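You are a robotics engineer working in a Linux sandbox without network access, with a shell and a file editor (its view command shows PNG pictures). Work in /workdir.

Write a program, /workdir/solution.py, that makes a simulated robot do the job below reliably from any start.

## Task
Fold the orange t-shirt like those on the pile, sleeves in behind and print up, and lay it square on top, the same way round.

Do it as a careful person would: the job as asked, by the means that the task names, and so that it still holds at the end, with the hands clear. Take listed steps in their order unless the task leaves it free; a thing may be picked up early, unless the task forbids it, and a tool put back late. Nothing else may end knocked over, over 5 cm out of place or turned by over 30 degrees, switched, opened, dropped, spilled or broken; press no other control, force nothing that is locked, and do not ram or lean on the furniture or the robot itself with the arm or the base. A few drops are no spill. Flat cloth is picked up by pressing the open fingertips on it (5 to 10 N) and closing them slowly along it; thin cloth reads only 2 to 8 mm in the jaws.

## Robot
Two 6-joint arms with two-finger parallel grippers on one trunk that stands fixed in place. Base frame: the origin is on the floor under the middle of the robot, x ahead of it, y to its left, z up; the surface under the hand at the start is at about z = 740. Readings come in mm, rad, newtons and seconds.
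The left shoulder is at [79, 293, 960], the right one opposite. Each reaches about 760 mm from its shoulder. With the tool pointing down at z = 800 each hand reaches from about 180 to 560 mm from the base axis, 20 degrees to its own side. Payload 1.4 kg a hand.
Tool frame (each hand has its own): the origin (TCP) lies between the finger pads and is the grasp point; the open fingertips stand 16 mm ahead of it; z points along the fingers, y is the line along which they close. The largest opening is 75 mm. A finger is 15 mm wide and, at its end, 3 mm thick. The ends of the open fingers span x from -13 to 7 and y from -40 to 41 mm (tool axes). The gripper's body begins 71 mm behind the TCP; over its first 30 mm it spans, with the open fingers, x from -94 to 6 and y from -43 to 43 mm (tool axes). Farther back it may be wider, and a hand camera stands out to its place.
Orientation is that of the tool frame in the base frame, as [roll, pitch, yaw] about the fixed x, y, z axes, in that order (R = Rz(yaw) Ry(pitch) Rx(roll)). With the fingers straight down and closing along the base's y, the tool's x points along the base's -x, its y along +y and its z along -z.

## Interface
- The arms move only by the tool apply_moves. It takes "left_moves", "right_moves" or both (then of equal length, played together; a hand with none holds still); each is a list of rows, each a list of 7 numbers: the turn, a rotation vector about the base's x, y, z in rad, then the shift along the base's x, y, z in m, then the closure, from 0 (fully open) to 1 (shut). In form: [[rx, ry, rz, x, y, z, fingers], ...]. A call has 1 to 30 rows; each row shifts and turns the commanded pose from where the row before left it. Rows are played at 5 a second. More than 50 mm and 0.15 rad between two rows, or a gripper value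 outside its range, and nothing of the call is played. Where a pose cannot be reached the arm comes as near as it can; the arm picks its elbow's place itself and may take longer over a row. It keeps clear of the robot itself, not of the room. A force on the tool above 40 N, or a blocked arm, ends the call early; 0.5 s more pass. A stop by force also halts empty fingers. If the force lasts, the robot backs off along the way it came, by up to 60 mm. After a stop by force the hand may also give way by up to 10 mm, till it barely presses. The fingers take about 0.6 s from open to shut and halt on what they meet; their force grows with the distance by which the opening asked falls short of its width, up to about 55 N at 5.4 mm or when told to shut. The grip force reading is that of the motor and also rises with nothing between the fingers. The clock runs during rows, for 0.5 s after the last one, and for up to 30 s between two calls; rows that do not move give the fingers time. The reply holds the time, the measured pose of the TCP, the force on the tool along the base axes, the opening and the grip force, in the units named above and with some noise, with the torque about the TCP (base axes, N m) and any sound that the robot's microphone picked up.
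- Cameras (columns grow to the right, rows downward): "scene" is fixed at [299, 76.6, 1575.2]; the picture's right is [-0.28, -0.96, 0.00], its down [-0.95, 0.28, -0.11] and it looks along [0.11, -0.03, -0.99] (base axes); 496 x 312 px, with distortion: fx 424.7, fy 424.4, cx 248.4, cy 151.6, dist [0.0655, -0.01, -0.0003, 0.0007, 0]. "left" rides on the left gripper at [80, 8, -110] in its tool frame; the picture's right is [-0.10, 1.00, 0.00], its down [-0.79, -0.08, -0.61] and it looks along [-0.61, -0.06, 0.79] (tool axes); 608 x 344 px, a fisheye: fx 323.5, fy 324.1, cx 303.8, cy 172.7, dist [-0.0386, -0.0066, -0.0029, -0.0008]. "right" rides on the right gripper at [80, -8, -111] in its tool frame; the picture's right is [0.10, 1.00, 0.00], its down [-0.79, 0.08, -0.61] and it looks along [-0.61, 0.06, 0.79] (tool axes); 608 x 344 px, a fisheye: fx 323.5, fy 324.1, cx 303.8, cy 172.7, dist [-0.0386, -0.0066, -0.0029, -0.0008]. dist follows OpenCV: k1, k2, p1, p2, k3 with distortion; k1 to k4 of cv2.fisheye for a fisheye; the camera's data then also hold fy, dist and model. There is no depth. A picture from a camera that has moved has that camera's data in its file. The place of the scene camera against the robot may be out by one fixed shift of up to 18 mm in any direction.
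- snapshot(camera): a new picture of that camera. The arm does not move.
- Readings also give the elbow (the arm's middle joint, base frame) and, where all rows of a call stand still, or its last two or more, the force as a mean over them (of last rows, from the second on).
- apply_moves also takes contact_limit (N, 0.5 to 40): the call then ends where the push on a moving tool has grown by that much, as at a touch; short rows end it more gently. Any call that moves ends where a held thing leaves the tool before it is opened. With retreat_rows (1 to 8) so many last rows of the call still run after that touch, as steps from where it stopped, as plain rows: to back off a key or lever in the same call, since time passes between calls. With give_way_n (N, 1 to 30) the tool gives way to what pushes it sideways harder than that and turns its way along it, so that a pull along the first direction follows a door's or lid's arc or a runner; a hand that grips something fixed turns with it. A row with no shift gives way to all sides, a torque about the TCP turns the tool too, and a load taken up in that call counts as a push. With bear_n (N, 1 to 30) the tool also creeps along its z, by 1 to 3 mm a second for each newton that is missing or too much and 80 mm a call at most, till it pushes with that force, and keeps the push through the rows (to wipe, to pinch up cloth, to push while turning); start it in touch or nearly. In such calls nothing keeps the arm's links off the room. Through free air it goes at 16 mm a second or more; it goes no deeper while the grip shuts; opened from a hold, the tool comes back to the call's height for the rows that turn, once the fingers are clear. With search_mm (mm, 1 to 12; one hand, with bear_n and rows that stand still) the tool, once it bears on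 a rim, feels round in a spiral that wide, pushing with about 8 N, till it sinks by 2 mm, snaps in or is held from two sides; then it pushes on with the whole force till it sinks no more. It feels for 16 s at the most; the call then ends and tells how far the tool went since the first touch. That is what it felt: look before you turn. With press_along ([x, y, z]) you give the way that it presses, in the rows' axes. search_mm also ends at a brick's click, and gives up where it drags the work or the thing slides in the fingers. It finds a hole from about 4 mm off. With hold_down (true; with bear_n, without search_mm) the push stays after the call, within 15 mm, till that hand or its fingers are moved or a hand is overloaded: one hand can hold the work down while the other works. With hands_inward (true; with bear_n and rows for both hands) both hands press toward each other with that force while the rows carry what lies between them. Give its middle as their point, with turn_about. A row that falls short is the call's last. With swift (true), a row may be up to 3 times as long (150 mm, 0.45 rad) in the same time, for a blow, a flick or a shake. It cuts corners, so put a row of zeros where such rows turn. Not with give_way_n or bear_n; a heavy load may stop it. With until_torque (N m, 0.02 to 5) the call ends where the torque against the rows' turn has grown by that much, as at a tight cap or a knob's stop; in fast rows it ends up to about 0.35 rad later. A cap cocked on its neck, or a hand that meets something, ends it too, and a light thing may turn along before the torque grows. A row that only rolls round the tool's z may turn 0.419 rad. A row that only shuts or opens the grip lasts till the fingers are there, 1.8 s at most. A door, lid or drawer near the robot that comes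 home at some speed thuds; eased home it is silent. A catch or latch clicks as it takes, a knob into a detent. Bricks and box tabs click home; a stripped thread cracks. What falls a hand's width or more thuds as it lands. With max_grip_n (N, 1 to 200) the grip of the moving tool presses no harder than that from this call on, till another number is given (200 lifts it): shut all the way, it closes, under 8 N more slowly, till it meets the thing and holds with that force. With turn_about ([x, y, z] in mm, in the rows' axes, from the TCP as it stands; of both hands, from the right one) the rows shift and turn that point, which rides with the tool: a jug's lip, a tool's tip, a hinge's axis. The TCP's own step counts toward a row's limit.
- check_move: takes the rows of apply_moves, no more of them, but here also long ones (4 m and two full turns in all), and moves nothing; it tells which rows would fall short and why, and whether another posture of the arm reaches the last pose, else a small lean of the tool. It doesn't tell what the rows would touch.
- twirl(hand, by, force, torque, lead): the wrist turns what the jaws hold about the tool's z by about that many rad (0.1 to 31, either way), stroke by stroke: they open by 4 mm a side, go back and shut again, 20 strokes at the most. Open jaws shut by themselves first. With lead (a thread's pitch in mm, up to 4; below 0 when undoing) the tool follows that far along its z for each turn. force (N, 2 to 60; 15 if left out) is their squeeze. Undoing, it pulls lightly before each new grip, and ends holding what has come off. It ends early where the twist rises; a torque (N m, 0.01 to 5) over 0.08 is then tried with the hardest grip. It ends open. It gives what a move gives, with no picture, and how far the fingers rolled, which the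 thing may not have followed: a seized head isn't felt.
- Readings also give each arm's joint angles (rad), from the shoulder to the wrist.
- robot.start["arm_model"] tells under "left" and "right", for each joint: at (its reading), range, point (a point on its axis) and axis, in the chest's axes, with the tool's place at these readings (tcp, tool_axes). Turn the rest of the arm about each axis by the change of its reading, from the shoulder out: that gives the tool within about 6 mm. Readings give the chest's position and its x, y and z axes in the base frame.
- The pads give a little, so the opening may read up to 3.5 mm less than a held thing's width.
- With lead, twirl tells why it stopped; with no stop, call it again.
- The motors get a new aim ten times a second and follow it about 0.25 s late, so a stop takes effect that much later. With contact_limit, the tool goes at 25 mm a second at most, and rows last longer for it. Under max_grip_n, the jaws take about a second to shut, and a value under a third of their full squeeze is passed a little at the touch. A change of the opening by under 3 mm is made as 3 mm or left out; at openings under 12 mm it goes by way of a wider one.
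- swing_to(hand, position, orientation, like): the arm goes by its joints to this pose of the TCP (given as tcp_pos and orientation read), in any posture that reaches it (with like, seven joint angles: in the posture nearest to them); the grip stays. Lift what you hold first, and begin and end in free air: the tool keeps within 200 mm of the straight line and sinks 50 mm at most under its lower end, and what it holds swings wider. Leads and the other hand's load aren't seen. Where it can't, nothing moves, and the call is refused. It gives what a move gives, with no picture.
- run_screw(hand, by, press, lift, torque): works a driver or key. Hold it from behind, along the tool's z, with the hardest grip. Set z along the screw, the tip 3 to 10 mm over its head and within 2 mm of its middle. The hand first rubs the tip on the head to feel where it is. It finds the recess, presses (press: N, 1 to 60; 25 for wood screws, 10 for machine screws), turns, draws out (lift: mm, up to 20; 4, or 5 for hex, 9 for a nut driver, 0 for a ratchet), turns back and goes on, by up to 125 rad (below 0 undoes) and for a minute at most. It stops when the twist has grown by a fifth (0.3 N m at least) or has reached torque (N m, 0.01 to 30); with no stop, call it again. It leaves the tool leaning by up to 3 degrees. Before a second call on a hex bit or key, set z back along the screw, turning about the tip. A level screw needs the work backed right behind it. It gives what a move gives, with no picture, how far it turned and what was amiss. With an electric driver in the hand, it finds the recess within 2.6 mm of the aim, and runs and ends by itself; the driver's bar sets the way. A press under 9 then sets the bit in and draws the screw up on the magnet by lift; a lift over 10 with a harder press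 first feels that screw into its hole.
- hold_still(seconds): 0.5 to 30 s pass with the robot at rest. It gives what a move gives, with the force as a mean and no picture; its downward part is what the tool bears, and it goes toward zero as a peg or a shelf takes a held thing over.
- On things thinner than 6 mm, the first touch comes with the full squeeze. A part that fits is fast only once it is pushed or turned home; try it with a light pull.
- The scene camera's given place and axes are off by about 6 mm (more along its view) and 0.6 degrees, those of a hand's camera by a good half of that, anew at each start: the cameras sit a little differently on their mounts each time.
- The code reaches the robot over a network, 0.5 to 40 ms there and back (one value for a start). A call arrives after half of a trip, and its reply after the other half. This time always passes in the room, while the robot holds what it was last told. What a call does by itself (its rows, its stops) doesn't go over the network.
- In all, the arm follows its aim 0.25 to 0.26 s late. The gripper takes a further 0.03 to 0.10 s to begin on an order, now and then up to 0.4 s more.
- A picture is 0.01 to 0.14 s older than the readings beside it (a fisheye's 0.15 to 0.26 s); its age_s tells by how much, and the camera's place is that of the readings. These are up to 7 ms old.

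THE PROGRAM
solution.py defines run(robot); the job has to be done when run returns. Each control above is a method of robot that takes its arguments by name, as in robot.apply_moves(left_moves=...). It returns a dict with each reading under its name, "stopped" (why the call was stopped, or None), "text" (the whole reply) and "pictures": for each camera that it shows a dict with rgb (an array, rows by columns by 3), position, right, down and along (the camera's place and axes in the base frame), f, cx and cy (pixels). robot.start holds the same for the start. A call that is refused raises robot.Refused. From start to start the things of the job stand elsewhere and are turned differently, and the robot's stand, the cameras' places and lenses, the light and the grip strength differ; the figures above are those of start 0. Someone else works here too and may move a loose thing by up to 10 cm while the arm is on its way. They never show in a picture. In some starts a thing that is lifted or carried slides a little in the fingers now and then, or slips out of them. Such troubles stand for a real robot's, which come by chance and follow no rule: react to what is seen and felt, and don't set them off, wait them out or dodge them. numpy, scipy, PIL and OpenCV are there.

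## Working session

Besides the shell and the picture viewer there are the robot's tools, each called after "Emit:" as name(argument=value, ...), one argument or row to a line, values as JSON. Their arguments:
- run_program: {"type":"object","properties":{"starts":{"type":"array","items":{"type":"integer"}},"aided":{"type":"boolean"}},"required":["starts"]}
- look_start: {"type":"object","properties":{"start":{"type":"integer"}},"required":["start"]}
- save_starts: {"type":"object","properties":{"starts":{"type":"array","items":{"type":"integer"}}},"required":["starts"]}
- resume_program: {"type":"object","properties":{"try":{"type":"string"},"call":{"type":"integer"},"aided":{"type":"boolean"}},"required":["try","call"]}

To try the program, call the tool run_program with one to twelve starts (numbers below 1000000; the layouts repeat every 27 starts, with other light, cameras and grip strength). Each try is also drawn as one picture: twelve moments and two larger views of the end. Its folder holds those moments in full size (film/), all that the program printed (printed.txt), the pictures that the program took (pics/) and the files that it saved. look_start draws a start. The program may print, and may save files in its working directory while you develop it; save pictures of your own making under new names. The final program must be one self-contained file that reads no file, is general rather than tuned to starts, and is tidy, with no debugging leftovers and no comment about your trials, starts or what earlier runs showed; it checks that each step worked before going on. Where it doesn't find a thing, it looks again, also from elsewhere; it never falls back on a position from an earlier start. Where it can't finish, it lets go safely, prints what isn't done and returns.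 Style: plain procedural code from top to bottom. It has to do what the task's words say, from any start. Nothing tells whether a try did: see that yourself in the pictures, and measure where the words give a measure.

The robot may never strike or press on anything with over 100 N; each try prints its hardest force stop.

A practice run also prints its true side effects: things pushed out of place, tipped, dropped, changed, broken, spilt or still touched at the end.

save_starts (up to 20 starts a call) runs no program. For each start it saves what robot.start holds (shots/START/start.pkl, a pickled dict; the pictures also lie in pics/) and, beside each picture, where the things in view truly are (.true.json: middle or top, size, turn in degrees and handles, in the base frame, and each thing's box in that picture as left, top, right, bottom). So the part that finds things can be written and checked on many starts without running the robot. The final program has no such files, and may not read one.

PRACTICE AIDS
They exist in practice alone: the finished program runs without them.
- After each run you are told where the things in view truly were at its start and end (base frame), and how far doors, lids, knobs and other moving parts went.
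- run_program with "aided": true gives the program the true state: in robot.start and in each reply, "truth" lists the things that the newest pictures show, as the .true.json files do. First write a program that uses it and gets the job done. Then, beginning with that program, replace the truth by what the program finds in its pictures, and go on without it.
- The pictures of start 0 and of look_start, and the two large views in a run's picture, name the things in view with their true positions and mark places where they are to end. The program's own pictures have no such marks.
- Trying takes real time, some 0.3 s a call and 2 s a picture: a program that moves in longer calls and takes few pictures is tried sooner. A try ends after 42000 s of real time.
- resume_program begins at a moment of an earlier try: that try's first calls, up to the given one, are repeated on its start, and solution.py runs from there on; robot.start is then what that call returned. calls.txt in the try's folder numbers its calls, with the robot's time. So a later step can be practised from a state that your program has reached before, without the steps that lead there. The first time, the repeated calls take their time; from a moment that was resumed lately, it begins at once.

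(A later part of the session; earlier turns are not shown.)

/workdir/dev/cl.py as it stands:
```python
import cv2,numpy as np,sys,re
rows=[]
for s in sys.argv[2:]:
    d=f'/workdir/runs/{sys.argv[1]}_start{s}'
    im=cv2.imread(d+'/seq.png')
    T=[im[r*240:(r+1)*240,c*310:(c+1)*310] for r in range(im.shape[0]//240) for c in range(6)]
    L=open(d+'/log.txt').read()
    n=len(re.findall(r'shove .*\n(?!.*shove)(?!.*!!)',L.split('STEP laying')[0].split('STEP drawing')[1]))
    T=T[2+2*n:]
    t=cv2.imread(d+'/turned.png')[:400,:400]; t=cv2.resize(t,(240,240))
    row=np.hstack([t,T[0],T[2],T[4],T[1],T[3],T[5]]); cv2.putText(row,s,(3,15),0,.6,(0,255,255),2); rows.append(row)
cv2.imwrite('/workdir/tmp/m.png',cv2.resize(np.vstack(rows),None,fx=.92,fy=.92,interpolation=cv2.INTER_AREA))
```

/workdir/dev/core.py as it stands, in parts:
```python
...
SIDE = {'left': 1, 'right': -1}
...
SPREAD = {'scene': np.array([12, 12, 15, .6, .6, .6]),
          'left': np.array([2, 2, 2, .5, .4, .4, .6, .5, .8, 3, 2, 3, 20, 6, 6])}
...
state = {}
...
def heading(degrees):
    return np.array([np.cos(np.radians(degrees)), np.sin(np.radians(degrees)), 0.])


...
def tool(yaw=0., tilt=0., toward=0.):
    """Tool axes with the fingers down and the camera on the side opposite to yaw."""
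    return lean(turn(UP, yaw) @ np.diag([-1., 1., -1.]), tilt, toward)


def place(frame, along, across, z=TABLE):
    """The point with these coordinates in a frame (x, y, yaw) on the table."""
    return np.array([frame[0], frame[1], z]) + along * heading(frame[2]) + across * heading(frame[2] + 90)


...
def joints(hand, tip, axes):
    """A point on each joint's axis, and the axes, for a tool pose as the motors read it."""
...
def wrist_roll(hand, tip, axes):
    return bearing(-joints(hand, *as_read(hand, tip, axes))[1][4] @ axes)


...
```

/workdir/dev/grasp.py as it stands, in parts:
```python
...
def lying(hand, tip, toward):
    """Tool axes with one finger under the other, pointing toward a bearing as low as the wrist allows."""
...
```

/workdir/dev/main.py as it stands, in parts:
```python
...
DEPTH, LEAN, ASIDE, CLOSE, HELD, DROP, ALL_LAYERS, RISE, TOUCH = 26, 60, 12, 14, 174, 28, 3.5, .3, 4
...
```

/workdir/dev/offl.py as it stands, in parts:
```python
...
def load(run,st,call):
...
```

View /workdir/tmp/m.png

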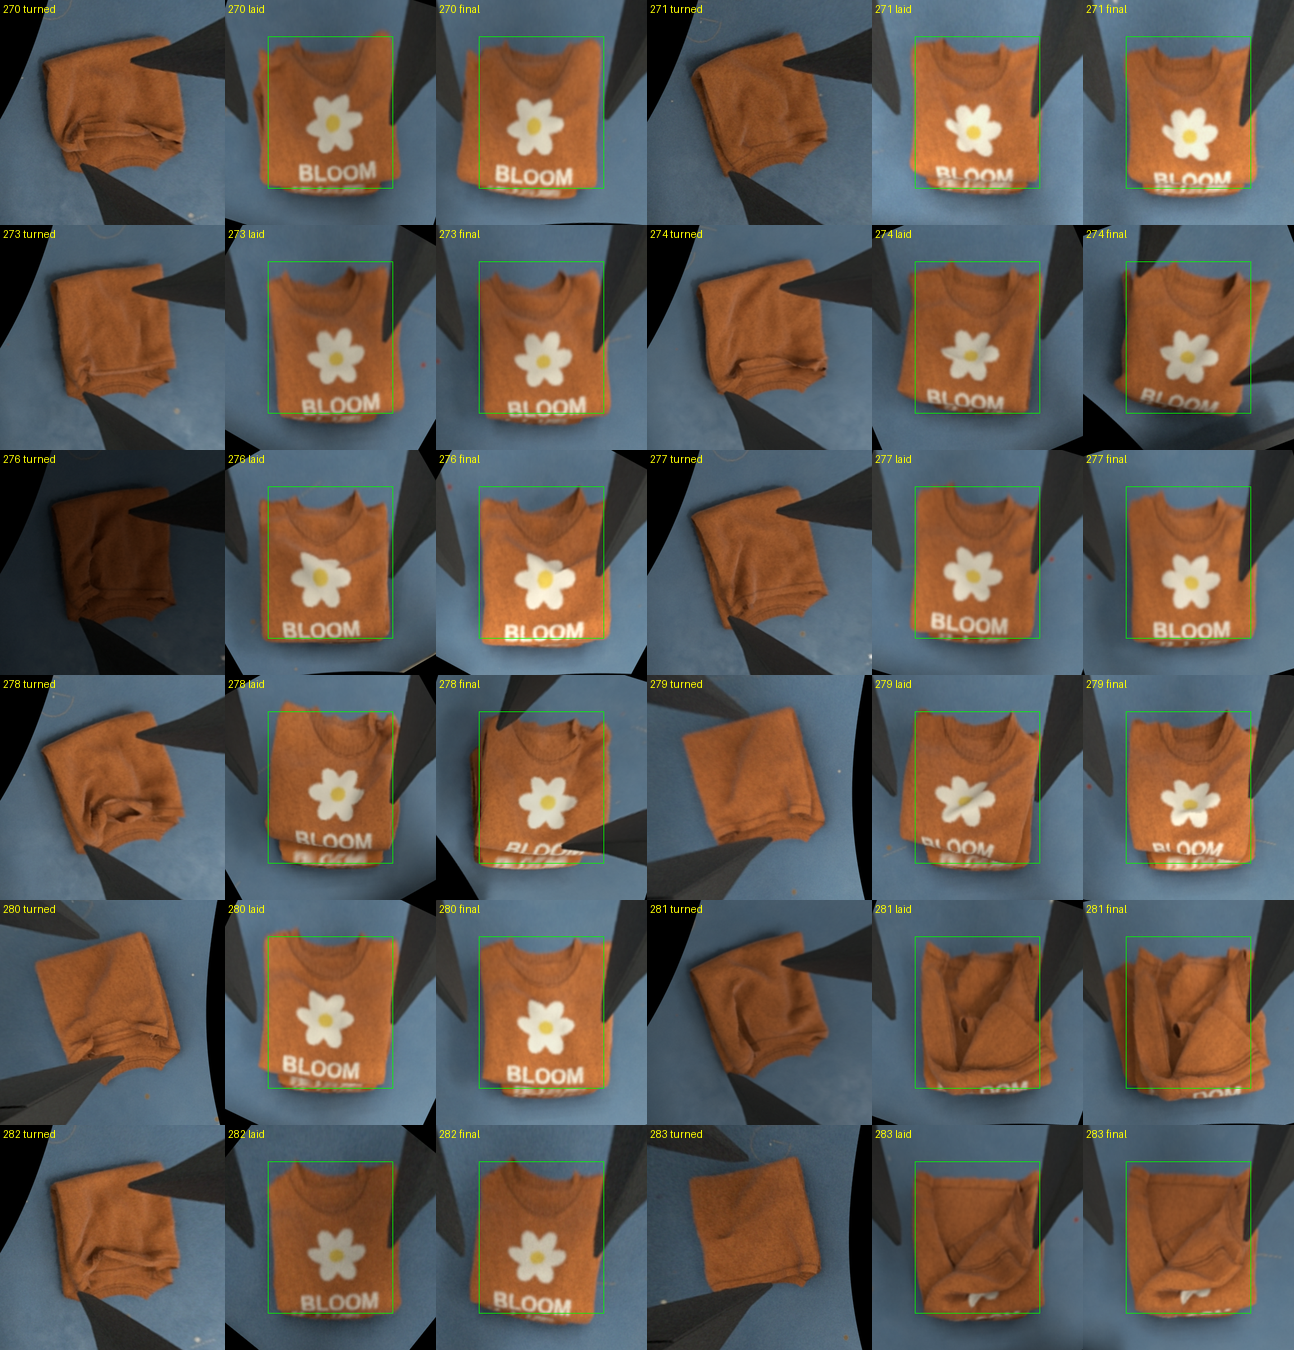

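```bash
cd /workdir/dev; cat hem.py; python3 hem.py 038 270 271 273 274 276 277 278 279 280 281 282 283; ls /workdir/runs | grep 037 | sed 's/.*start//' | tr '\n' ' '; python3 hem.py 037 $(ls /workdir/runs | grep 037 | sed 's/.*start//')
```

```text
import sys,re,ast,glob,numpy as np
np.set_printoptions(precision=0,suppress=True,linewidth=200)
run=sys.argv[1]
for st in sys.argv[2:]:
    L=open(glob.glob(f'/workdir/runs/{run}_start{st}*')[0]+'/log.txt').read().split('\n'); print('==',st,[l for l in L if l.startswith('LAYOUT')])
    for k,l in enumerate(L):
        if l.startswith('MEASURE') and L[k-1].startswith('{'):
            T=ast.literal_eval(L[k-1]); m=[float(x) for x in re.findall(r'-?\d+\.?\d*',l)]
            a=np.radians(m[2]); R=np.array([[np.cos(a),-np.sin(a)],[np.sin(a),np.cos(a)]]); w=lambda p:((np.array(p)[...,:2]-m[:2])@R).round().astype(int).tolist()
            print('  ',np.array(m),'hem',w(T['own_corners'][:2]),'slv',w(T['own_corners'][2:]),'neck',w(T['neck']),'out',w(T['corners']))
== 270 ['LAYOUT 0 6 28']
   [443. -28.   8. 210. 227.] hem [[173, -60], [185, 80]] slv [[150, -16], [119, 23]] neck [228, 14] out [[8, 113], [15, -101], [210, -96], [221, 114]]
   [473. 280. -83. 224. 219.] hem [[171, -60], [184, 79]] slv [[145, -17], [116, 20]] neck [227, 14] out [[11, -100], [208, -95], [217, 114], [6, 113]]
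   [ 707.  264. -168.  224.  222.] hem [[164, -62], [178, 78]] slv [[137, -19], [109, 19]] neck [219, 12] out [[201, -96], [212, 112], [0, 112], [5, -102]]
   [ 706.  262. -168.  225.  221.] hem [[162, -64], [176, 76]] slv [[136, -20], [108, 17]] neck [218, 10] out [[199, -97], [210, 110], [-1, 110], [4, -104]]
== 271 ['LAYOUT 1 3 34']
   [433. -18.   1. 207. 199.] hem [[191, -64], [190, 79]] slv [[136, -36], [134, 49]] neck [219, -4] out [[9, 102], [13, -84], [208, -95], [214, 98]]
   [488. 278. -88. 215. 187.] hem [[188, -67], [186, 74]] slv [[133, -41], [127, 44]] neck [215, -6] out [[11, -91], [204, -97], [207, 95], [3, 95]]
   [ 696.  280. -162.  217.  190.] hem [[189, -64], [188, 75]] slv [[135, -40], [129, 43]] neck [216, -5] out [[206, -95], [207, 95], [4, 92], [14, -92]]
   [ 696.  278. -162.  220.  190.] hem [[189, -65], [187, 74]] slv [[134, -42], [128, 42]] neck [215, -6] out [[206, -96], [205, 94], [3, 90], [13, -93]]
== 273 ['LAYOUT 3 6 28']
   [441. -41.  -7. 210. 190.] hem [[184, -72], [173, 71]] slv [[130, -54], [126, 29]] neck [218, -6] out [[7, -96], [209, -95], [213, 86], [0, 94]]
   [477. 282. -92. 215. 187.] hem [[189, -68], [181, 73]] slv [[134, -52], [129, 31]] neck [223, -4] out [[213, -93], [215, 87], [4, 93], [9, -95]]
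   [ 700.  257. -172.  223.  186.] hem [[188, -65], [183, 74]] slv [[133, -52], [129, 33]] neck [223, -5] out [[212, -93], [216, 87], [4, 94], [10, -94]]
   [ 700.  256. -172.  224.  187.] hem [[187, -66], [182, 73]] slv [[132, -53], [129, 31]] neck [222, -6] out [[211, -94], [216, 86], [3, 92], [9, -95]]
== 274 ['LAYOUT 4 6 34']
   [420.  44.   1. 201. 209.] hem [[195, -51], [183, 81]] slv [[131, -39], [126, 47]] neck [218, 17] out [[5, 107], [16, -87], [206, -84], [213, 106]]
   [480. 281. -86. 213. 198.] hem [[190, -56], [182, 78]] slv [[125, -42], [123, 43]] neck [214, 12] out [[8, -91], [199, -88], [207, 104], [1, 104]]
   [ 711.  262. -170.  219.  197.] hem [[192, -61], [182, 73]] slv [[128, -48], [122, 37]] neck [214, 9] out [[201, -91], [205, 100], [-1, 95], [11, -100]]
   [ 710.  260. -170.  220.  197.] hem [[191, -65], [182, 70]] slv [[126, -51], [121, 34]] neck [213, 6] out [[200, -95], [205, 96], [-1, 93], [9, -103]]
== 276 ['LAYOUT 6 3 34']
   [449.  25.   9. 212. 200.] hem [[168, -66], [175, 67]] slv [[124, -29], [114, 27]] neck [208, 19] out [[-14, 100], [-3, -87], [201, -82], [198, 110]]
   [465. 278. -80. 222. 184.] hem [[171, -85], [183, 43]] slv [[127, -52], [123, 5]] neck [216, -4] out [[1, -108], [207, -104], [204, 87], [-8, 78]]
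   [ 710.  256. -173.  218.  187.] hem [[191, -75], [203, 48]] slv [[148, -45], [142, 11]] neck [235, 2] out [[226, -97], [224, 93], [13, 84], [21, -102]]
   [ 712.  257. -172.  224.  190.] hem [[191, -78], [205, 45]] slv [[148, -47], [143, 9]] neck [236, -2] out [[226, -100], [226, 90], [15, 83], [20, -102]]
== 277 ['LAYOUT 7 3 28']
   [441.  32.  -4. 212. 190.] hem [[189, -37], [174, 69]] slv [[142, -30], [139, 38]] neck [221, 0] out [[4, -87], [211, -91], [212, 100], [1, 99]]
   [482. 283. -89. 220. 185.] hem [[189, -50], [176, 61]] slv [[141, -39], [140, 30]] neck [223, -8] out [[5, -99], [215, -100], [213, 93], [2, 87]]
   [ 694.  280. -163.  225.  187.] hem [[193, -45], [180, 64]] slv [[145, -36], [142, 32]] neck [226, -4] out [[219, -95], [214, 97], [3, 88], [10, -97]]
   [ 694.  278. -164.  226.  184.] hem [[193, -47], [180, 62]] slv [[145, -38], [142, 31]] neck [226, -6] out [[219, -96], [213, 95], [3, 86], [10, -99]]
== 278 ['LAYOUT 8 6 34']
   [421.  32.  -8. 206. 199.] hem [[195, -48], [179, 85]] slv [[136, -38], [136, 31]] neck [224, 9] out [[18, -89], [208, -90], [219, 100], [10, 97]]
   [474. 268. -87. 217. 190.] hem [[190, -46], [177, 82]] slv [[129, -37], [130, 30]] neck [221, 8] out [[13, -90], [205, -90], [214, 98], [8, 96]]
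   [ 691.  280. -161.  224.  194.] hem [[188, -51], [176, 77]] slv [[125, -41], [129, 25]] neck [219, 3] out [[205, -94], [211, 93], [3, 87], [12, -99]]
   [ 690.  277. -162.  225.  195.] hem [[186, -51], [173, 76]] slv [[124, -42], [127, 24]] neck [217, 3] out [[204, -94], [208, 94], [0, 84], [11, -101]]
== 279 ['LAYOUT 9 3 28']
   [452. -16.  18. 207. 199.] hem [[173, -66], [168, 59]] slv [[135, -40], [119, 31]] neck [213, 5] out [[-5, 102], [-1, -87], [200, -96], [209, 97]]
   [499.  49. 107. 220. 194.] hem [[182, -66], [174, 59]] slv [[139, -38], [120, 33]] neck [218, 4] out [[213, 96], [0, 101], [3, -87], [204, -96]]
   [703. 245. 195. 217. 195.] hem [[186, -75], [176, 48]] slv [[143, -46], [121, 24]] neck [219, -4] out [[206, -104], [215, 87], [3, 92], [6, -95]]
   [703. 246. 195. 216. 194.] hem [[186, -74], [176, 49]] slv [[143, -45], [121, 25]] neck [219, -3] out [[206, -103], [215, 89], [2, 92], [7, -94]]
== 280 ['LAYOUT 10 6 28']
   [454. -17.  17. 215. 200.] hem [[183, -65], [183, 63]] slv [[147, -40], [129, 26]] neck [227, 3] out [[5, 100], [8, -90], [214, -98], [218, 101]]
   [511.  51. 106. 220. 195.] hem [[179, -73], [180, 56]] slv [[143, -44], [124, 18]] neck [222, -6] out [[214, 93], [3, 93], [2, -96], [209, -106]]
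   [706. 251. 197. 228. 197.] hem [[179, -67], [178, 61]] slv [[144, -40], [121, 22]] neck [220, -1] out [[207, -101], [212, 96], [2, 97], [2, -90]]
   [705. 250. 196. 227. 196.] hem [[178, -67], [177, 62]] slv [[143, -40], [120, 22]] neck [219, -1] out [[206, -100], [210, 97], [1, 97], [1, -91]]
== 281 ['LAYOUT 11 3 28']
   [434. 120.  -8. 195. 205.] hem [[208, -61], [193, 70]] slv [[122, -28], [133, 37]] neck [214, 14] out [[12, -83], [216, -78], [208, 104], [14, 105]]
   [461. 260. -76. 208. 192.] hem [[200, -54], [192, 67]] slv [[114, -27], [130, 37]] neck [212, 12] out [[9, -88], [203, -89], [203, 103], [9, 100]]
   [ 686.  283. -160.  210.  187.] hem [[190, -56], [183, 59]] slv [[104, -30], [121, 32]] neck [204, 8] out [[195, -92], [193, 98], [0, 94], [1, -94]]
   [ 685.  282. -160.  212.  186.] hem [[189, -57], [183, 59]] slv [[103, -30], [120, 31]] neck [203, 7] out [[194, -93], [193, 97], [0, 94], [0, -94]]
== 282 ['LAYOUT 12 6 34']
   [449.  34.  -8. 211. 199.] hem [[202, -47], [175, 77]] slv [[140, -40], [140, 41]] neck [223, 2] out [[11, -86], [208, -97], [215, 99], [1, 101]]
   [483. 283. -90. 224. 191.] hem [[201, -55], [177, 69]] slv [[139, -47], [140, 34]] neck [224, -6] out [[208, -103], [217, 91], [1, 94], [9, -93]]
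   [ 708.  266. -171.  228.  196.] hem [[200, -51], [177, 71]] slv [[139, -45], [140, 36]] neck [224, -3] out [[210, -99], [215, 96], [0, 96], [11, -93]]
   [ 707.  263. -171.  227.  196.] hem [[199, -53], [175, 69]] slv [[138, -48], [138, 33]] neck [223, -5] out [[209, -101], [214, 93], [-1, 93], [9, -96]]
== 283 ['LAYOUT 13 3 34']
   [ 436. -127.   15.  198.  194.] hem [[194, -83], [195, 62]] slv [[119, -59], [120, 23]] neck [202, -13] out [[-1, 89], [-4, -99], [203, -98], [207, 75]]
   [507.  56. 106. 203. 193.] hem [[197, -71], [193, 74]] slv [[120, -47], [118, 37]] neck [201, 1] out [[204, 89], [-4, 98], [-4, -88], [205, -87]]
   [694. 235. 192. 203. 196.] hem [[197, -76], [193, 71]] slv [[123, -48], [118, 34]] neck [202, -1] out [[203, -91], [205, 85], [-3, 96], [-3, -88]]
   [693. 235. 192. 203. 195.] hem [[197, -75], [192, 72]] slv [[122, -47], [117, 34]] neck [201, 0] out [[203, -91], [204, 86], [-4, 96], [-4, -88]]
243 244 246 247 249 250 251 252 253 254 255 256 == 243 ['LAYOUT 0 58 11']
   [443. -13.   6. 204. 198.] hem [[188, -64], [188, 55]] slv [[148, -37], [136, 21]] neck [226, 0] out [[9, 98], [10, -92], [218, -91], [221, 92]]
   [469. 279. -82. 221. 186.] hem [[190, -63], [192, 47]] slv [[147, -39], [140, 16]] neck [229, -3] out [[11, -92], [218, -93], [223, 89], [14, 96]]
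   [ 691.  263. -173.  219.  193.] hem [[185, -56], [185, 54]] slv [[140, -33], [133, 21]] neck [221, 5] out [[215, -86], [213, 97], [6, 95], [7, -92]]
   [ 691.  260. -174.  218.  193.] hem [[185, -58], [184, 52]] slv [[140, -36], [132, 18]] neck [221, 3] out [[214, -88], [212, 95], [4, 92], [7, -96]]
== 244 ['LAYOUT 1 60 15']
   [438. -22.  -1. 204. 212.] hem [[188, -60], [181, 86]] slv [[131, -33], [122, 52]] neck [218, 15] out [[4, 108], [6, -93], [208, -84], [211, 107]]
   [482. 274. -88. 218. 200.] hem [[187, -68], [184, 73]] slv [[129, -42], [126, 39]] neck [219, 5] out [[6, -102], [207, -95], [211, 97], [5, 96]]
   [ 690.  270. -168.  219.  197.] hem [[191, -64], [192, 72]] slv [[131, -40], [131, 39]] neck [224, 5] out [[211, -93], [217, 96], [12, 100], [9, -99]]
   [ 688.  267. -168.  221.  196.] hem [[188, -66], [189, 70]] slv [[129, -42], [129, 37]] neck [222, 3] out [[209, -95], [215, 94], [10, 97], [7, -101]]
== 246 ['LAYOUT 3 58 11']
   [442. -35.  -6. 215. 198.] hem [[190, -79], [187, 47]] slv [[139, -40], [137, 31]] neck [227, -5] out [[9, -101], [220, -97], [222, 87], [9, 88]]
   [472. 274. -89. 226. 191.] hem [[188, -68], [182, 52]] slv [[135, -34], [133, 39]] neck [226, 3] out [[6, -96], [219, -88], [217, 95], [7, 92]]
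   [ 684.  278. -163.  228.  193.] hem [[188, -70], [185, 50]] slv [[136, -37], [135, 36]] neck [226, -1] out [[219, -92], [219, 91], [8, 91], [6, -97]]
   [ 683.  277. -163.  228.  191.] hem [[186, -71], [184, 49]] slv [[135, -38], [134, 35]] neck [225, -2] out [[218, -92], [218, 90], [7, 90], [5, -99]]
== 247 ['LAYOUT 4 58 15']
   [412.  56.  -0. 208. 212.] hem [[196, -62], [177, 85]] slv [[143, -32], [126, 32]] neck [223, 12] out [[4, 104], [8, -98], [213, -90], [217, 104]]
   [481. 281. -87. 224. 201.] hem [[195, -66], [180, 78]] slv [[143, -38], [130, 25]] neck [226, 6] out [[8, -101], [214, -95], [219, 98], [6, 99]]
   [ 696.  261. -172.  225.  201.] hem [[193, -63], [179, 77]] slv [[141, -38], [128, 26]] neck [224, 7] out [[212, -93], [212, 104], [6, 101], [6, -99]]
   [ 696.  258. -172.  226.  199.] hem [[192, -66], [177, 74]] slv [[139, -41], [127, 23]] neck [222, 5] out [[211, -96], [210, 101], [5, 98], [5, -102]]
== 249 ['LAYOUT 6 60 15']
   [440.  24.   9. 212. 188.] hem [[178, -54], [178, 69]] slv [[143, -35], [134, 24]] neck [227, 6] out [[3, 102], [11, -76], [219, -84], [216, 103]]
   [469. 278. -81. 222. 174.] hem [[170, -64], [173, 58]] slv [[136, -44], [130, 14]] neck [220, -3] out [[3, -85], [212, -93], [208, 94], [-2, 91]]
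   [ 696.  269. -171.  231.  180.] hem [[179, -66], [181, 54]] slv [[144, -49], [138, 10]] neck [228, -7] out [[222, -96], [214, 92], [5, 83], [12, -94]]
   [ 697.  265. -171.  232.  181.] hem [[180, -68], [181, 52]] slv [[145, -51], [138, 8]] neck [229, -7] out [[223, -96], [213, 91], [4, 79], [14, -97]]
== 250 ['LAYOUT 7 60 11']
   [438.  31.  -4. 215. 188.] hem [[178, -67], [168, 65]] slv [[145, -31], [154, 34]] neck [227, -9] out [[6, -83], [216, -100], [221, 94], [5, 94]]
   [464. 277. -82. 229. 185.] hem [[178, -66], [167, 67]] slv [[145, -30], [153, 36]] neck [229, -8] out [[7, -87], [220, -99], [220, 94], [3, 90]]
   [ 687.  281. -167.  227.  188.] hem [[173, -58], [165, 72]] slv [[142, -26], [152, 41]] neck [226, -2] out [[219, -94], [215, 100], [-1, 92], [6, -85]]
   [ 686.  279. -167.  229.  187.] hem [[172, -59], [164, 71]] slv [[141, -28], [151, 40]] neck [225, -4] out [[218, -95], [214, 98], [-2, 91], [5, -86]]
== 251 ['LAYOUT 8 58 15']
   [421.  42.  -9. 205. 203.] hem [[208, -66], [192, 74]] slv [[135, -39], [134, 18]] neck [222, 2] out [[15, -91], [212, -92], [211, 100], [8, 98]]
   [461. 265. -81. 216. 195.] hem [[207, -58], [195, 77]] slv [[134, -34], [135, 23]] neck [224, 3] out [[16, -88], [215, -88], [213, 102], [11, 101]]
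   [ 689.  277. -168.  223.  192.] hem [[199, -54], [186, 82]] slv [[126, -32], [128, 25]] neck [215, 7] out [[207, -84], [204, 105], [2, 101], [8, -88]]
== 252 ['LAYOUT 9 60 11']
   [459.  -3.  16. 209. 195.] hem [[187, -68], [188, 63]] slv [[133, -43], [130, 29]] neck [215, 1] out [[-1, 98], [-1, -91], [203, -100], [210, 93]]
   [503.  50. 106. 216. 192.] hem [[186, -69], [190, 62]] slv [[135, -44], [130, 29]] neck [214, -2] out [[205, 96], [-1, 96], [-2, -91], [202, -103]]
   [691. 247. 195. 217. 194.] hem [[188, -73], [191, 58]] slv [[138, -48], [131, 26]] neck [216, -4] out [[203, -104], [207, 93], [1, 94], [1, -94]]
   [691. 247. 195. 217. 194.] hem [[188, -72], [191, 59]] slv [[138, -47], [131, 27]] neck [216, -3] out [[204, -103], [207, 94], [1, 94], [1, -93]]
== 253 ['LAYOUT 10 58 11']
   [455. -10.  18. 213. 204.] hem [[187, -74], [193, 73]] slv [[144, -33], [147, 29]] neck [224, 1] out [[14, 107], [4, -91], [207, -107], [217, 102]]
   [502.  51. 100. 218. 199.] hem [[185, -84], [191, 65]] slv [[141, -41], [146, 19]] neck [222, -11] out [[214, 91], [11, 97], [2, -98], [203, -118]]
   [690. 250. 192. 218. 203.] hem [[178, -82], [179, 65]] slv [[133, -41], [135, 19]] neck [212, -9] out [[196, -116], [203, 91], [1, 98], [-6, -100]]
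   [689. 249. 193. 219. 200.] hem [[177, -83], [179, 64]] slv [[132, -42], [134, 18]] neck [211, -10] out [[194, -117], [203, 90], [0, 97], [-7, -100]]
== 254 ['LAYOUT 11 60 11']
   [451. 116.  -4. 206. 191.] hem [[191, -66], [173, 72]] slv [[118, -36], [126, 46]] neck [210, 6] out [[5, -90], [203, -86], [204, 96], [-6, 97]]
   [486. 273. -90. 214. 188.] hem [[192, -77], [177, 59]] slv [[119, -47], [128, 36]] neck [214, -8] out [[5, -100], [205, -99], [208, 83], [-3, 87]]
   [ 688.  271. -168.  222.  189.] hem [[199, -74], [185, 61]] slv [[127, -45], [137, 38]] neck [222, -6] out [[214, -96], [216, 85], [4, 87], [15, -100]]
   [ 686.  269. -168.  219.  191.] hem [[197, -76], [183, 58]] slv [[125, -47], [134, 36]] neck [220, -9] out [[211, -99], [214, 82], [2, 85], [12, -102]]
== 255 ['LAYOUT 12 58 15']
   [448.  44.  -8. 217. 200.] hem [[185, -64], [165, 84]] slv [[141, -45], [141, 30]] neck [227, 4] out [[10, -83], [212, -94], [224, 95], [7, 102]]
   [472. 274. -86. 229. 188.] hem [[187, -60], [168, 77]] slv [[141, -47], [142, 29]] neck [231, 1] out [[11, -88], [217, -96], [224, 92], [7, 96]]
   [ 688.  289. -163.  234.  190.] hem [[187, -55], [170, 80]] slv [[140, -44], [143, 31]] neck [232, 3] out [[218, -93], [226, 95], [8, 98], [12, -86]]
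   [ 688.  286. -164.  234.  189.] hem [[187, -56], [169, 79]] slv [[140, -45], [142, 29]] neck [231, 2] out [[219, -94], [224, 94], [6, 95], [12, -89]]
== 256 ['LAYOUT 13 60 15']
   [ 429. -110.    8.  197.  203.] hem [[188, -77], [188, 68]] slv [[131, -61], [117, 25]] neck [209, -12] out [[0, 83], [1, -106], [198, -111], [201, 80]]
   [455. 279. -84. 205. 196.] hem [[195, -63], [194, 75]] slv [[135, -47], [124, 36]] neck [216, 1] out [[7, -90], [204, -97], [208, 93], [5, 96]]
   [ 692.  265. -171.  212.  196.] hem [[191, -62], [192, 76]] slv [[132, -47], [121, 35]] neck [214, 3] out [[202, -95], [204, 95], [3, 95], [5, -91]]
   [ 691.  262. -171.  216.  197.] hem [[190, -64], [190, 74]] slv [[131, -49], [120, 32]] neck [213, 1] out [[200, -97], [202, 93], [2, 92], [4, -93]]
```

```bash
cd /workdir/dev; cat > t_lean.py <<'E'
exec(open('core.py').read()); exec(open('grasp.py').read()); LEAN=64
state['error']={k:np.zeros(len(v)) for k,v in SPREAD.items()}
for inward in (28,36):
  for yaw in (184,188,192,196,200):
    out=[]
    for x in (580,592,604,616,628):
        mid=np.array([x,236,750.]); p=np.r_[(mid-112*heading(yaw))[:2],yaw]; away=yaw-180; r=[]
        for hand,side in SIDE.items():
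            c=place(p,212,-side*95,760); t=[]
            for d in (-18,60):
                ax=lying(hand,c+d*heading(away),away-inward*side); t.append(round(np.degrees(np.arccos(-ax[2,2]))))
            r.append(t)
        out.append(str(r))
    print(inward,yaw,*out)
E
python3 t_lean.py; grep -h 'TURN' /workdir/runs/038_start*/log.txt | paste - - - | head -20
```

```text
28 184 [[63, 64], [64, 64]] [[64, 64], [64, 64]] [[64, 64], [64, 64]] [[64, 64], [64, 64]] [[64, 64], [64, 64]]
28 188 [[60, 64], [64, 64]] [[62, 64], [64, 64]] [[63, 64], [64, 64]] [[64, 64], [64, 64]] [[64, 64], [64, 64]]
28 192 [[59, 64], [64, 64]] [[60, 64], [64, 64]] [[61, 64], [64, 64]] [[63, 64], [64, 64]] [[64, 64], [64, 64]]
28 196 [[58, 64], [64, 64]] [[59, 64], [64, 64]] [[60, 64], [64, 64]] [[62, 64], [64, 64]] [[63, 64], [64, 64]]
28 200 [[57, 64], [64, 64]] [[59, 64], [64, 64]] [[60, 64], [64, 64]] [[61, 64], [64, 64]] [[63, 64], [64, 64]]
36 184 [[64, 64], [64, 64]] [[64, 64], [64, 64]] [[64, 64], [64, 64]] [[64, 64], [64, 64]] [[64, 64], [64, 64]]
36 188 [[64, 64], [64, 64]] [[64, 64], [64, 64]] [[64, 64], [64, 64]] [[64, 64], [64, 64]] [[64, 64], [64, 64]]
36 192 [[61, 64], [64, 64]] [[62, 64], [64, 64]] [[63, 64], [64, 64]] [[64, 64], [64, 64]] [[64, 64], [64, 64]]
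36 196 [[59, 64], [64, 64]] [[60, 64], [64, 64]] [[61, 64], [64, 64]] [[63, 64], [64, 64]] [[64, 64], [64, 64]]
36 200 [[57, 64], [64, 64]] [[59, 64], [64, 64]] [[60, 64], [64, 64]] [[61, 64], [64, 64]] [[63, 64], [64, 64]]
TURN [ 46. 250.   0.] -176	TURN [106.  68.   0.] -85	TURN [-5. -5.  0.] 0
TURN [ 55. 252.   0.] -169	TURN [101.  66.   0.] -80	TURN [ -1. -10.   0.] -6
TURN [ 47. 290.   0.] -161	TURN [119.  62.   0.] -76	TURN [ 2. -5.  0.] 4
TURN [ 71. 191.   0.] -169	TURN [104.  61.   0.] -82	TURN [-11.  -7.   0.] 2
TURN [ 39. 194.   0.] -177	TURN [109.  67.   0.] -88	TURN [-10.  -7.   0.] 5
TURN [ 45. 213.   0.] -163	TURN [108.  63.   0.] -79	TURN [  6. -12.   0.] -5
TURN [ 69. 218.   0.] -160	TURN [112.  76.   0.] -81	TURN [ 7. -8.  0.] -7
TURN [ 42. 220.   0.] 174	TURN [125.  82.   0.] 85	TURN [-6. 20.  0.] -3
TURN [ 35. 221.   0.] 175	TURN [112.  80.   0.] 86	TURN [-5. 18.  0.] -5
TURN [ 62. 131.   0.] -160	TURN [106.  77.   0.] -92	TURN [  5. -11.   0.] -8
TURN [ 38. 217.   0.] -160	TURN [109.  65.   0.] -78	TURN [ -3. -12.   0.] 3
TURN [ 60. 338.   0.] 177	TURN [114.  83.   0.] 86	TURN [-2. 22.  0.] 0
```

```bash
cd /workdir/dev; cat > t_lean.py <<'E'
exec(open('core.py').read()); exec(open('grasp.py').read()); LEAN=60
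state['error']={k:np.zeros(len(v)) for k,v in SPREAD.items()}
for inward in (28,):
  for yaw in (176,180,184,188,192,196,200):
    out=[]
    for x in (592,610):
        mid=np.array([x,236,750.]); p=np.r_[(mid-112*heading(yaw))[:2],yaw]; away=yaw-180; r=[]
        for hand,side in SIDE.items():
            c=place(p,212,-side*95,760); t=[]
            for d in (-18,60):
                tip=c+d*heading(away); ax=tool(away-inward*side-90*side,60,away-inward*side)
                P,D=joints(hand,tip,ax); f,l=np.diff(P[2:5],axis=0)
                t.append((round(wrist_roll(hand,tip,ax)),round(np.degrees(np.arctan2(np.cross(l,f)@D[1],f@l))),round(np.linalg.norm(P[3]-P[1]))))
            r.append(t)
        out.append(str(r))
    print(inward,yaw,*out)
E
python3 t_lean.py; python3 - <<'E'
import pickle,glob
d=pickle.load(open(sorted(glob.glob('/workdir/shots/*/start.pkl'))[0],'rb'))
for j in d['arm_model']['left']['joints'] if 'joints' in d['arm_model']['left'] else [d['arm_model']['left']]: print(j)
E
sed -n '/STEP laying/,/STEP putting/p' /workdir/runs/038_start278/log.txt | grep -v '^{' | grep -v ^TOP | cut -c1-220 | head -90
```

```text
28 176 [[(-121, 43, 213), (-117, 32, 283)], [(70, 11, 414), (75, 5, 452)]] [[(-120, 40, 229), (-116, 29, 300)], [(71, 10, 423), (76, 3, 463)]]
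28 180 [[(-115, 51, 197), (-113, 38, 269)], [(74, 16, 401), (78, 8, 446)]] [[(-114, 48, 213), (-112, 35, 286)], [(75, 15, 411), (79, 5, 457)]]
28 184 [[(-109, 58, 184), (-108, 43, 257)], [(78, 20, 390), (82, 10, 441)]] [[(-109, 55, 200), (-108, 40, 274)], [(79, 18, 401), (82, 7, 453)]]
28 188 [[(-104, 64, 173), (-104, 47, 247)], [(81, 23, 382), (85, 12, 439)]] [[(-104, 60, 190), (-104, 44, 264)], [(82, 21, 393), (85, 9, 451)]]
28 192 [[(-99, 69, 166), (-101, 50, 239)], [(85, 25, 376), (88, 12, 438)]] [[(-99, 64, 183), (-100, 47, 256)], [(86, 23, 387), (88, 9, 451)]]
28 196 [[(-94, 71, 162), (-97, 53, 232)], [(88, 26, 372), (90, 12, 439)]] [[(-95, 67, 179), (-97, 49, 249)], [(89, 24, 384), (91, 9, 452)]]
28 200 [[(-90, 72, 162), (-93, 55, 228)], [(92, 26, 371), (93, 11, 442)]] [[(-90, 67, 178), (-93, 51, 245)], [(92, 24, 384), (94, 8, 455)]]
{'at': [0.3639, 0.355, 0.0, 1.51337, 1.26816, 1.57813, 0.36216], 'range': [[-2.58309, 3.01942], [-1.53589, 2.05949], [0.0, 0.0], [0.03491, 3.05433], [-1.53589, 1.53589], [0.03491, 3.10669], [-2.05949, 2.05949]], 'point': [[60.0, 300.0, -40.9], [78.7, 292.9, 0.0], [78.7, 292.9, 0.0], [164.4, 260.2, 247.5], [399.8, 170.6, 233.1], [437.0, 156.4, 159.3], [400.4, 170.6, 123.8]], 'axis': [[0.0, 0.0, -1.0], [0.356, 0.9345, 0.0], [0.0, 0.0, 0.0], [0.356, 0.9345, 0.0], [0.356, 0.9345, 0.0], [0.9345, -0.356, 0.0051], [-0.0074, -0.0051, 1.0]], 'slides': [False, False, False, False, False, False, False], 'tcp': [357.4, 171.4, -7.5], 'tool_axes': [[-1.0, 0.0018, -0.0074], [0.0018, 1.0, 0.0051], [0.0074, 0.0051, -1.0]]}
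STEP laying the shirt on the pile
 c160 look_at t=208/1770 |l [575 366 963] e=[-2  3  4] re=1 tilt=12 op=74.9
 c163 park t=213/1781 |l [282 438 927] e=[ 2 -2 -3] re=2 tilt=0 op=74.9
MEASURE [ 689.9  277.2 -162. ] 225 195
KEEP turned call 164
depth 41.96197418024889
 c165 clasp t=219/1793 |l [442 278 859] e=[ 0 -2  4] re=1 tilt=54 op=36.9 |r [508 133 860] e=[ 3 -5  3] re=0 tilt=60 op=36.9
 c166 clasp t=220/1795 |l [443 279 819] e=[ 1 -1  0] re=1 tilt=55 op=36.9 |r [505 135 816] e=[ 0 -2 -4] re=1 tilt=59 op=36.9
 c167 clasp t=221/1796 |l [440 279 803] e=[-2 -1  0] re=1 tilt=54 op=36.9 |r [505 139 807] e=[0 1 2] re=0 tilt=60 op=36.9
   offset left -1.4962532841103493
   offset left 2.57551050669562
   offset left -1.172344576074131
   offset left 0.24554129544837588
   offset right -0.3494813395769665
   offset right -14.73087293127101
   offset right 8.098437041088301
   offset right -0.41116751529193823
 c171 clasp t=222/1808 |l [440 285 769] e=[-4  1 -2] re=1 tilt=53 op=36.9 |r [494 152 774] e=[1 2 2] re=0 tilt=60 op=36.9
 c172 clasp t=224/1834 |l [440 285 756] e=[  0   0 -13] re=0 tilt=53 op=36.9 |r [495 153 766] e=[ 1  2 -8] re=1 tilt=61 op=36.9
   creep left 0 0 [-2.2, -0.2, 6.7]
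   creep right 0 0 [-4.8, -5.7, 4.0]
 c175 creep t=225/1870 |l [443 286 757] e=[-11  -3   0] re=1 tilt=54 op=36.9 |r [505 161 766] e=[-3  4  0] re=1 tilt=62 op=36.9
   creep left 3 11 [-13.7, -1.6, 12.0]
   creep right 12 2 [-4.9, -4.3, 4.3]
 c176 creep t=226/1902 |l [443 286 756] e=[7 2 0] re=0 tilt=54 op=36.9 |r [517 168 766] e=[-1  2  0] re=0 tilt=62 op=36.9
   creep left 3 4 [-4.0, -1.6, 9.5]
   creep right 26 2 [-6.5, -4.4, 4.7]
 c177 creep t=228/1935 |l [448 287 756] e=[-8 -3  0] re=0 tilt=53 op=36.9 |r [530 174 766] e=[0 2 0] re=0 tilt=63 op=36.9
   creep left 8 13 [-16.2, -2.8, 13.4]
   creep right 40 2 [-7.2, -5.5, 6.0]
 c178 creep t=229/1971 |l [448 287 757] e=[9 2 0] re=0 tilt=53 op=36.9 |r [544 179 766] e=[0 0 0] re=0 tilt=63 op=36.9
   creep left 8 4 [-4.8, -0.4, 3.9]
   creep right 55 1 [-5.8, -4.6, 4.5]
 c179 creep t=230/2012 |l [462 291 756] e=[ 1 -1 -1] re=1 tilt=54 op=36.9 |r [550 181 766] e=[2 1 0] re=0 tilt=63 op=36.9
   creep left 23 4 [-9.7, -2.2, 12.7]
   creep right 62 0 [-6.8, -5.6, 5.0]
 c180 creep t=231/2058 |l [467 292 757] e=[-8 -3  1] re=0 tilt=54 op=36.9
   creep left 28 12 [-15.7, -2.8, 12.8]
   creep right 62 -1 [-7.3, -5.6, 5.0]
 c181 creep t=232/2106 |l [468 292 757] e=[9 2 0] re=0 tilt=54 op=36.9
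   creep left 29 3 [-5.2, -1.7, 6.7]
   creep right 62 -1 [-7.5, -5.0, 5.5]
 c182 creep t=233/2179 |l [472 294 756] e=[-9 -3  0] re=1 tilt=54 op=36.9
   creep left 33 13 [-16.5, -2.8, 12.9]
   creep right 62 -1 [-4.4, -4.9, 4.5]
 c183 creep t=234/2265 |l [473 293 756] e=[9 2 0] re=0 tilt=54 op=36.9
   creep left 34 3 [-3.8, 0.5, 6.8]
   creep right 62 -1 [-6.5, -4.7, 5.4]
 c184 creep t=236/2351 |l [479 295 756] e=[-8 -2  0] re=0 tilt=54 op=36.9
   creep left 40 11 [-12.9, -2.6, 11.6]
   creep right 62 -1 [-6.9, -5.6, 5.8]
 c185 creep t=237/2438 |l [480 295 756] e=[8 2 0] re=0 tilt=54 op=36.9
 c188 clasp t=238/2553 |l [488 303 748] e=[ 6  1 -8] re=2 tilt=56 op=3.0 |r [558 179 755] e=[ -1   1 -11] re=0 tilt=63 op=5.3
   held left [ 40. -13.] 3.0
   held right [61. 24.] 5.3
 c191 clasp t=240/2653 |l [491 300 757] e=[ 4  0 -2] re=1 tilt=56 op=37.6
 c192 clasp t=242/2736 |l [491 300 756] e=[ 0  1 -2] re=1 tilt=57 op=37.6
   creep left 0 0 [-4.1, -0.1, 8.4]
 c195 creep t=243/2816 |l [492 299 757] e=[-10   6   1] re=2 tilt=56 op=37.6
   creep left 2 12 [-14.1, 1.4, 11.6]
 c196 creep t=244/2870 |l [492 301 757] e=[ 7 -2  0] re=0 tilt=56 op=37.6
   creep left 1 5 [-7.2, -0.6, 7.9]
 c197 creep t=245/2928 |l [495 298 757] e=[-9  3  0] re=1 tilt=56 op=37.6
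   creep left 5 15 [-15.2, 1.0, 11.4]
 c198 creep t=246/3016 |l [495 301 756] e=[ 9 -3  0] re=0 tilt=56 op=37.6
   creep left 3 6 [-5.2, -1.3, 5.9]
 c199 creep t=247/3117 |l [497 298 757] e=[-7  3  0] re=0 tilt=56 op=37.6
   creep left 7 13 [-12.9, 1.1, 10.1]
 c200 creep t=248/3198 |l [497 300 756] e=[ 7 -3  0] re=0 tilt=56 op=37.6
   creep left 5 5 [-3.1, -1.2, 6.7]
 c201 creep t=250/3276 |l [497 297 756] e=[-7  2  0] re=0 tilt=56 op=37.6
   creep left 7 12 [-10.8, 0.7, 10.6]
 c202 creep t=251/3331 |l [497 300 756] e=[ 7 -2  0] re=0 tilt=56 op=37.6
   creep left 6 5 [-2.5, -0.6, 7.3]
 c203 creep t=252/3396 |l [497 297 756] e=[-7  2  0] re=0 tilt=56 op=37.6
   creep left 7 12 [-10.6, 1.7, 11.0]
 c204 creep t=253/3467 |l [497 300 756] e=[ 7 -2  0] re=0 tilt=56 op=37.6
   creep left 6 5 [-4.2, -1.1, 3.9]
 c205 creep t=254/3531 |l [498 297 756] e=[-7  2  0] re=0 tilt=56 op=37.6
 c208 clasp t=255/3582 |l [502 297 754] e=[ 2 -7 -1] re=0 tilt=56 op=20.5
   !! stopped in row 2 (left hand): the force on the tool passed its limit at 40 N (the readings are from after the stop); the commanded pose is now the measured one
 c209 clasp t=257/3678 |l [502 297 754] e=[0 0 0] re=0 tilt=56 op=4.2
   held left [ 51. -22.] 4.2
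   held right [64. 25.] 5.3
pinch left [173. -77.] 146 1
pinch right [153.  52.] 146 1
 c212 lay_on_pile t=259/3749 |l [483 289 828] e=[-6 -2 -8] re=1 tilt=40 op=4.2 |r [538 167 820] e=[ -5   0 -19] re=2 tilt=45 op=5.3
 c213 lay_on_pile t=262/3855 |l [ 470  283 1008] e=[5 1 8] re=2 tilt=26 op=4.2 |r [ 514  146 1003] e=[5 3 3] re=0 tilt=54 op=5.3
 c214 lay_on_pile t=266/3971 |l [272 -12 999] e=[-4  1 -1] re=2 tilt=27 op=3.8 |r [ 207 -140 1016] e=[ 3  0 16] re=1 tilt=27 op=5.3
 c219 lay_down t=269/4070 |l [ 434 -104  814] e=[-9  3 -2] re=2 tilt=28 op=3.8 |r [ 365 -233  814] e=[-7  1 -2] re=1 tilt=25 op=5.3
```

```bash
cd /workdir/runs; for s in 270 271 273 274 276 277 278 279 280 281 282 283; do echo "== $s $(sed -n '/STEP laying/,/STEP putting/p' 038_start$s/log.txt | grep clasp | sed -n 5p | cut -c1-150)"; for h in left right; do sed -n '/STEP laying/,/STEP putting/p' 038_start$s/log.txt | grep "creep $h" | awk '{printf "%s/%s ",$3,$4}'; sed -n '/STEP laying/,/STEP putting/p' 038_start$s/log.txt | grep "offset $h" | awk '{printf " %s",substr($3,1,5)}'; echo; done; done
```

```text
== 270  c157 clasp t=205/1793 |l [484 299 767] e=[ 2  1 -5] re=2 tilt=62 op=39.0 |r [492 115 756] e=[ -3  -2 -17] re=1 tilt=60 op=37.6
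0/0 14/0 26/2 42/0 57/-1  -11.1 None -6.21 None
0/0 12/2 26/2 40/2 55/1  25.01 8.417 -3.80 0.092
== 271  c172 clasp t=210/1913 |l [455 282 762] e=[  1   0 -12] re=0 tilt=59 op=37.5 |r [511 153 769] e=[ 2  2 -3] re=1 tilt=60 op=37.0
0/0 18/-4 26/2 38/4 54/0  -1.65 None 3.197 None
0/0 12/2 27/1 41/1 52/0  -1.06 -12.6 5.776 -0.65
== 273  c161 clasp t=205/1918 |l [468 295 765] e=[ 1  0 -9] re=1 tilt=60 op=37.7 |r [481 165 766] e=[  0   1 -11] re=0 tilt=61 op=38.0
0/0 10/4 27/1 40/2 56/0 60/-4  -4.26 -3.36 1.978 -0.27
0/0 11/3 24/4 37/5 51/5 58/6  8.522 -13.1 5.639 -1.59
== 274  c188 clasp t=230/1942 |l [488 293 764] e=[  2  -1 -10] re=1 tilt=61 op=37.4 |r [505 158 766] e=[ 1  2 -7] re=1 tilt=61 op=37.7
0/0 15/-1 27/1 41/1 53/-1  -11.2 -2.75 1.124 -0.37
0/0 10/4 23/5 38/4 51/4  -1.25 -11.6 4.653 -0.92
== 276  c189 clasp t=239/1939 |l [472 292 762] e=[  2   0 -11] re=1 tilt=59 op=36.9 |r [483 141 760] e=[ -3  -3 -20] re=1 tilt=60 op=37.9
0/0 13/1 29/-1 42/0 56/0  None None None None
0/0 11/3 25/3 38/4 52/4  22.42 6.813 -3.29 0.646
== 277  c166 clasp t=208/2009 |l [450 286 763] e=[ 1  0 -7] re=1 tilt=57 op=37.9 |r [500 150 770] e=[ 0  1 -5] re=1 tilt=61 op=37.7
0/0 9/5 23/5 36/6 51/5 64/1  -7.97 2.332 -0.97 0.220
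0/0 12/2 27/1 41/1 56/0 56/0  0.713 -6.62 2.795 -0.00
== 278  c172 clasp t=224/1834 |l [440 285 756] e=[  0   0 -13] re=0 tilt=53 op=36.9 |r [495 153 766] e=[ 1  2 -8] re=1 tilt=61 op=36.9
0/0 3/11 3/4 8/13 8/4 23/4 28/12 29/3 33/13 34/3 40/11 0/0 2/12 1/5 5/15 3/6 7/13 5/5 7/12 6/5 7/12 6/5  -1.49 2.575 -1.17 0.245
0/0 12/2 26/2 40/2 55/1 62/0 62/-1 62/-1 62/-1 62/-1 62/-1  -0.34 -14.7 8.098 -0.41
== 279  c166 clasp t=204/1815 |l [473 271 761] e=[  1   0 -12] re=0 tilt=61 op=37.8 |r [500 118 760] e=[  0   0 -13] re=0 tilt=60 op=37.5
0/0 17/-3 27/1 39/3 0/0 13/1  -6.80 10.23 -4.70 -0.27
0/0 14/0 29/-1 41/0  -2.13 -10.2 3.927 -0.83
== 280  c154 clasp t=198/1980 |l [473 266 765] e=[ 3  0 -9] re=1 tilt=59 op=37.0 |r [497 116 762] e=[  0   1 -12] re=1 tilt=61 op=38.2
0/0 11/3 26/2 40/2 53/3 61/1  -12.6 -1.35 0.508 -0.15
0/0 13/1 27/1 42/0 56/0 56/0  0.823 -7.92 2.672 -0.69
== 281  c159 clasp t=206/1804 |l [454 278 757] e=[  0   1 -15] re=0 tilt=60 op=37.8 |r [500 141 762] e=[ -3  -2 -15] re=0 tilt=60 op=37.0
0/0 16/-2 29/-1 39/1  -6.28 None -1.06 None
0/0 13/1 27/1 42/0  6.058 -6.29 2.964 -0.50
== 282  c154 clasp t=205/1886 |l [469 313 762] e=[ 1  0 -8] re=1 tilt=61 op=37.8 |r [490 165 768] e=[ 2  2 -5] re=1 tilt=61 op=37.8
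0/0 14/0 29/-1 41/1 56/0 58/-2  -9.11 0.346 -0.17 0.020
0/0 10/4 24/4 37/5 52/4 61/3  7.438 -12.8 5.222 -1.57
== 283  c167 clasp t=212/2066 |l [475 272 763] e=[ 2 -1 -9] re=1 tilt=60 op=38.0 |r [496 136 766] e=[ 1  3 -5] re=1 tilt=61 op=37.8
0/0 13/1 27/1 41/0  -4.25 None 2.664 None
0/0 12/2 26/2 40/2  -9.74 -17.9 6.402 -1.37
```

```bash
cd /workdir/dev; python3 cl.py 038 274 278 279 281 283 280
```

```text
(no output)
```

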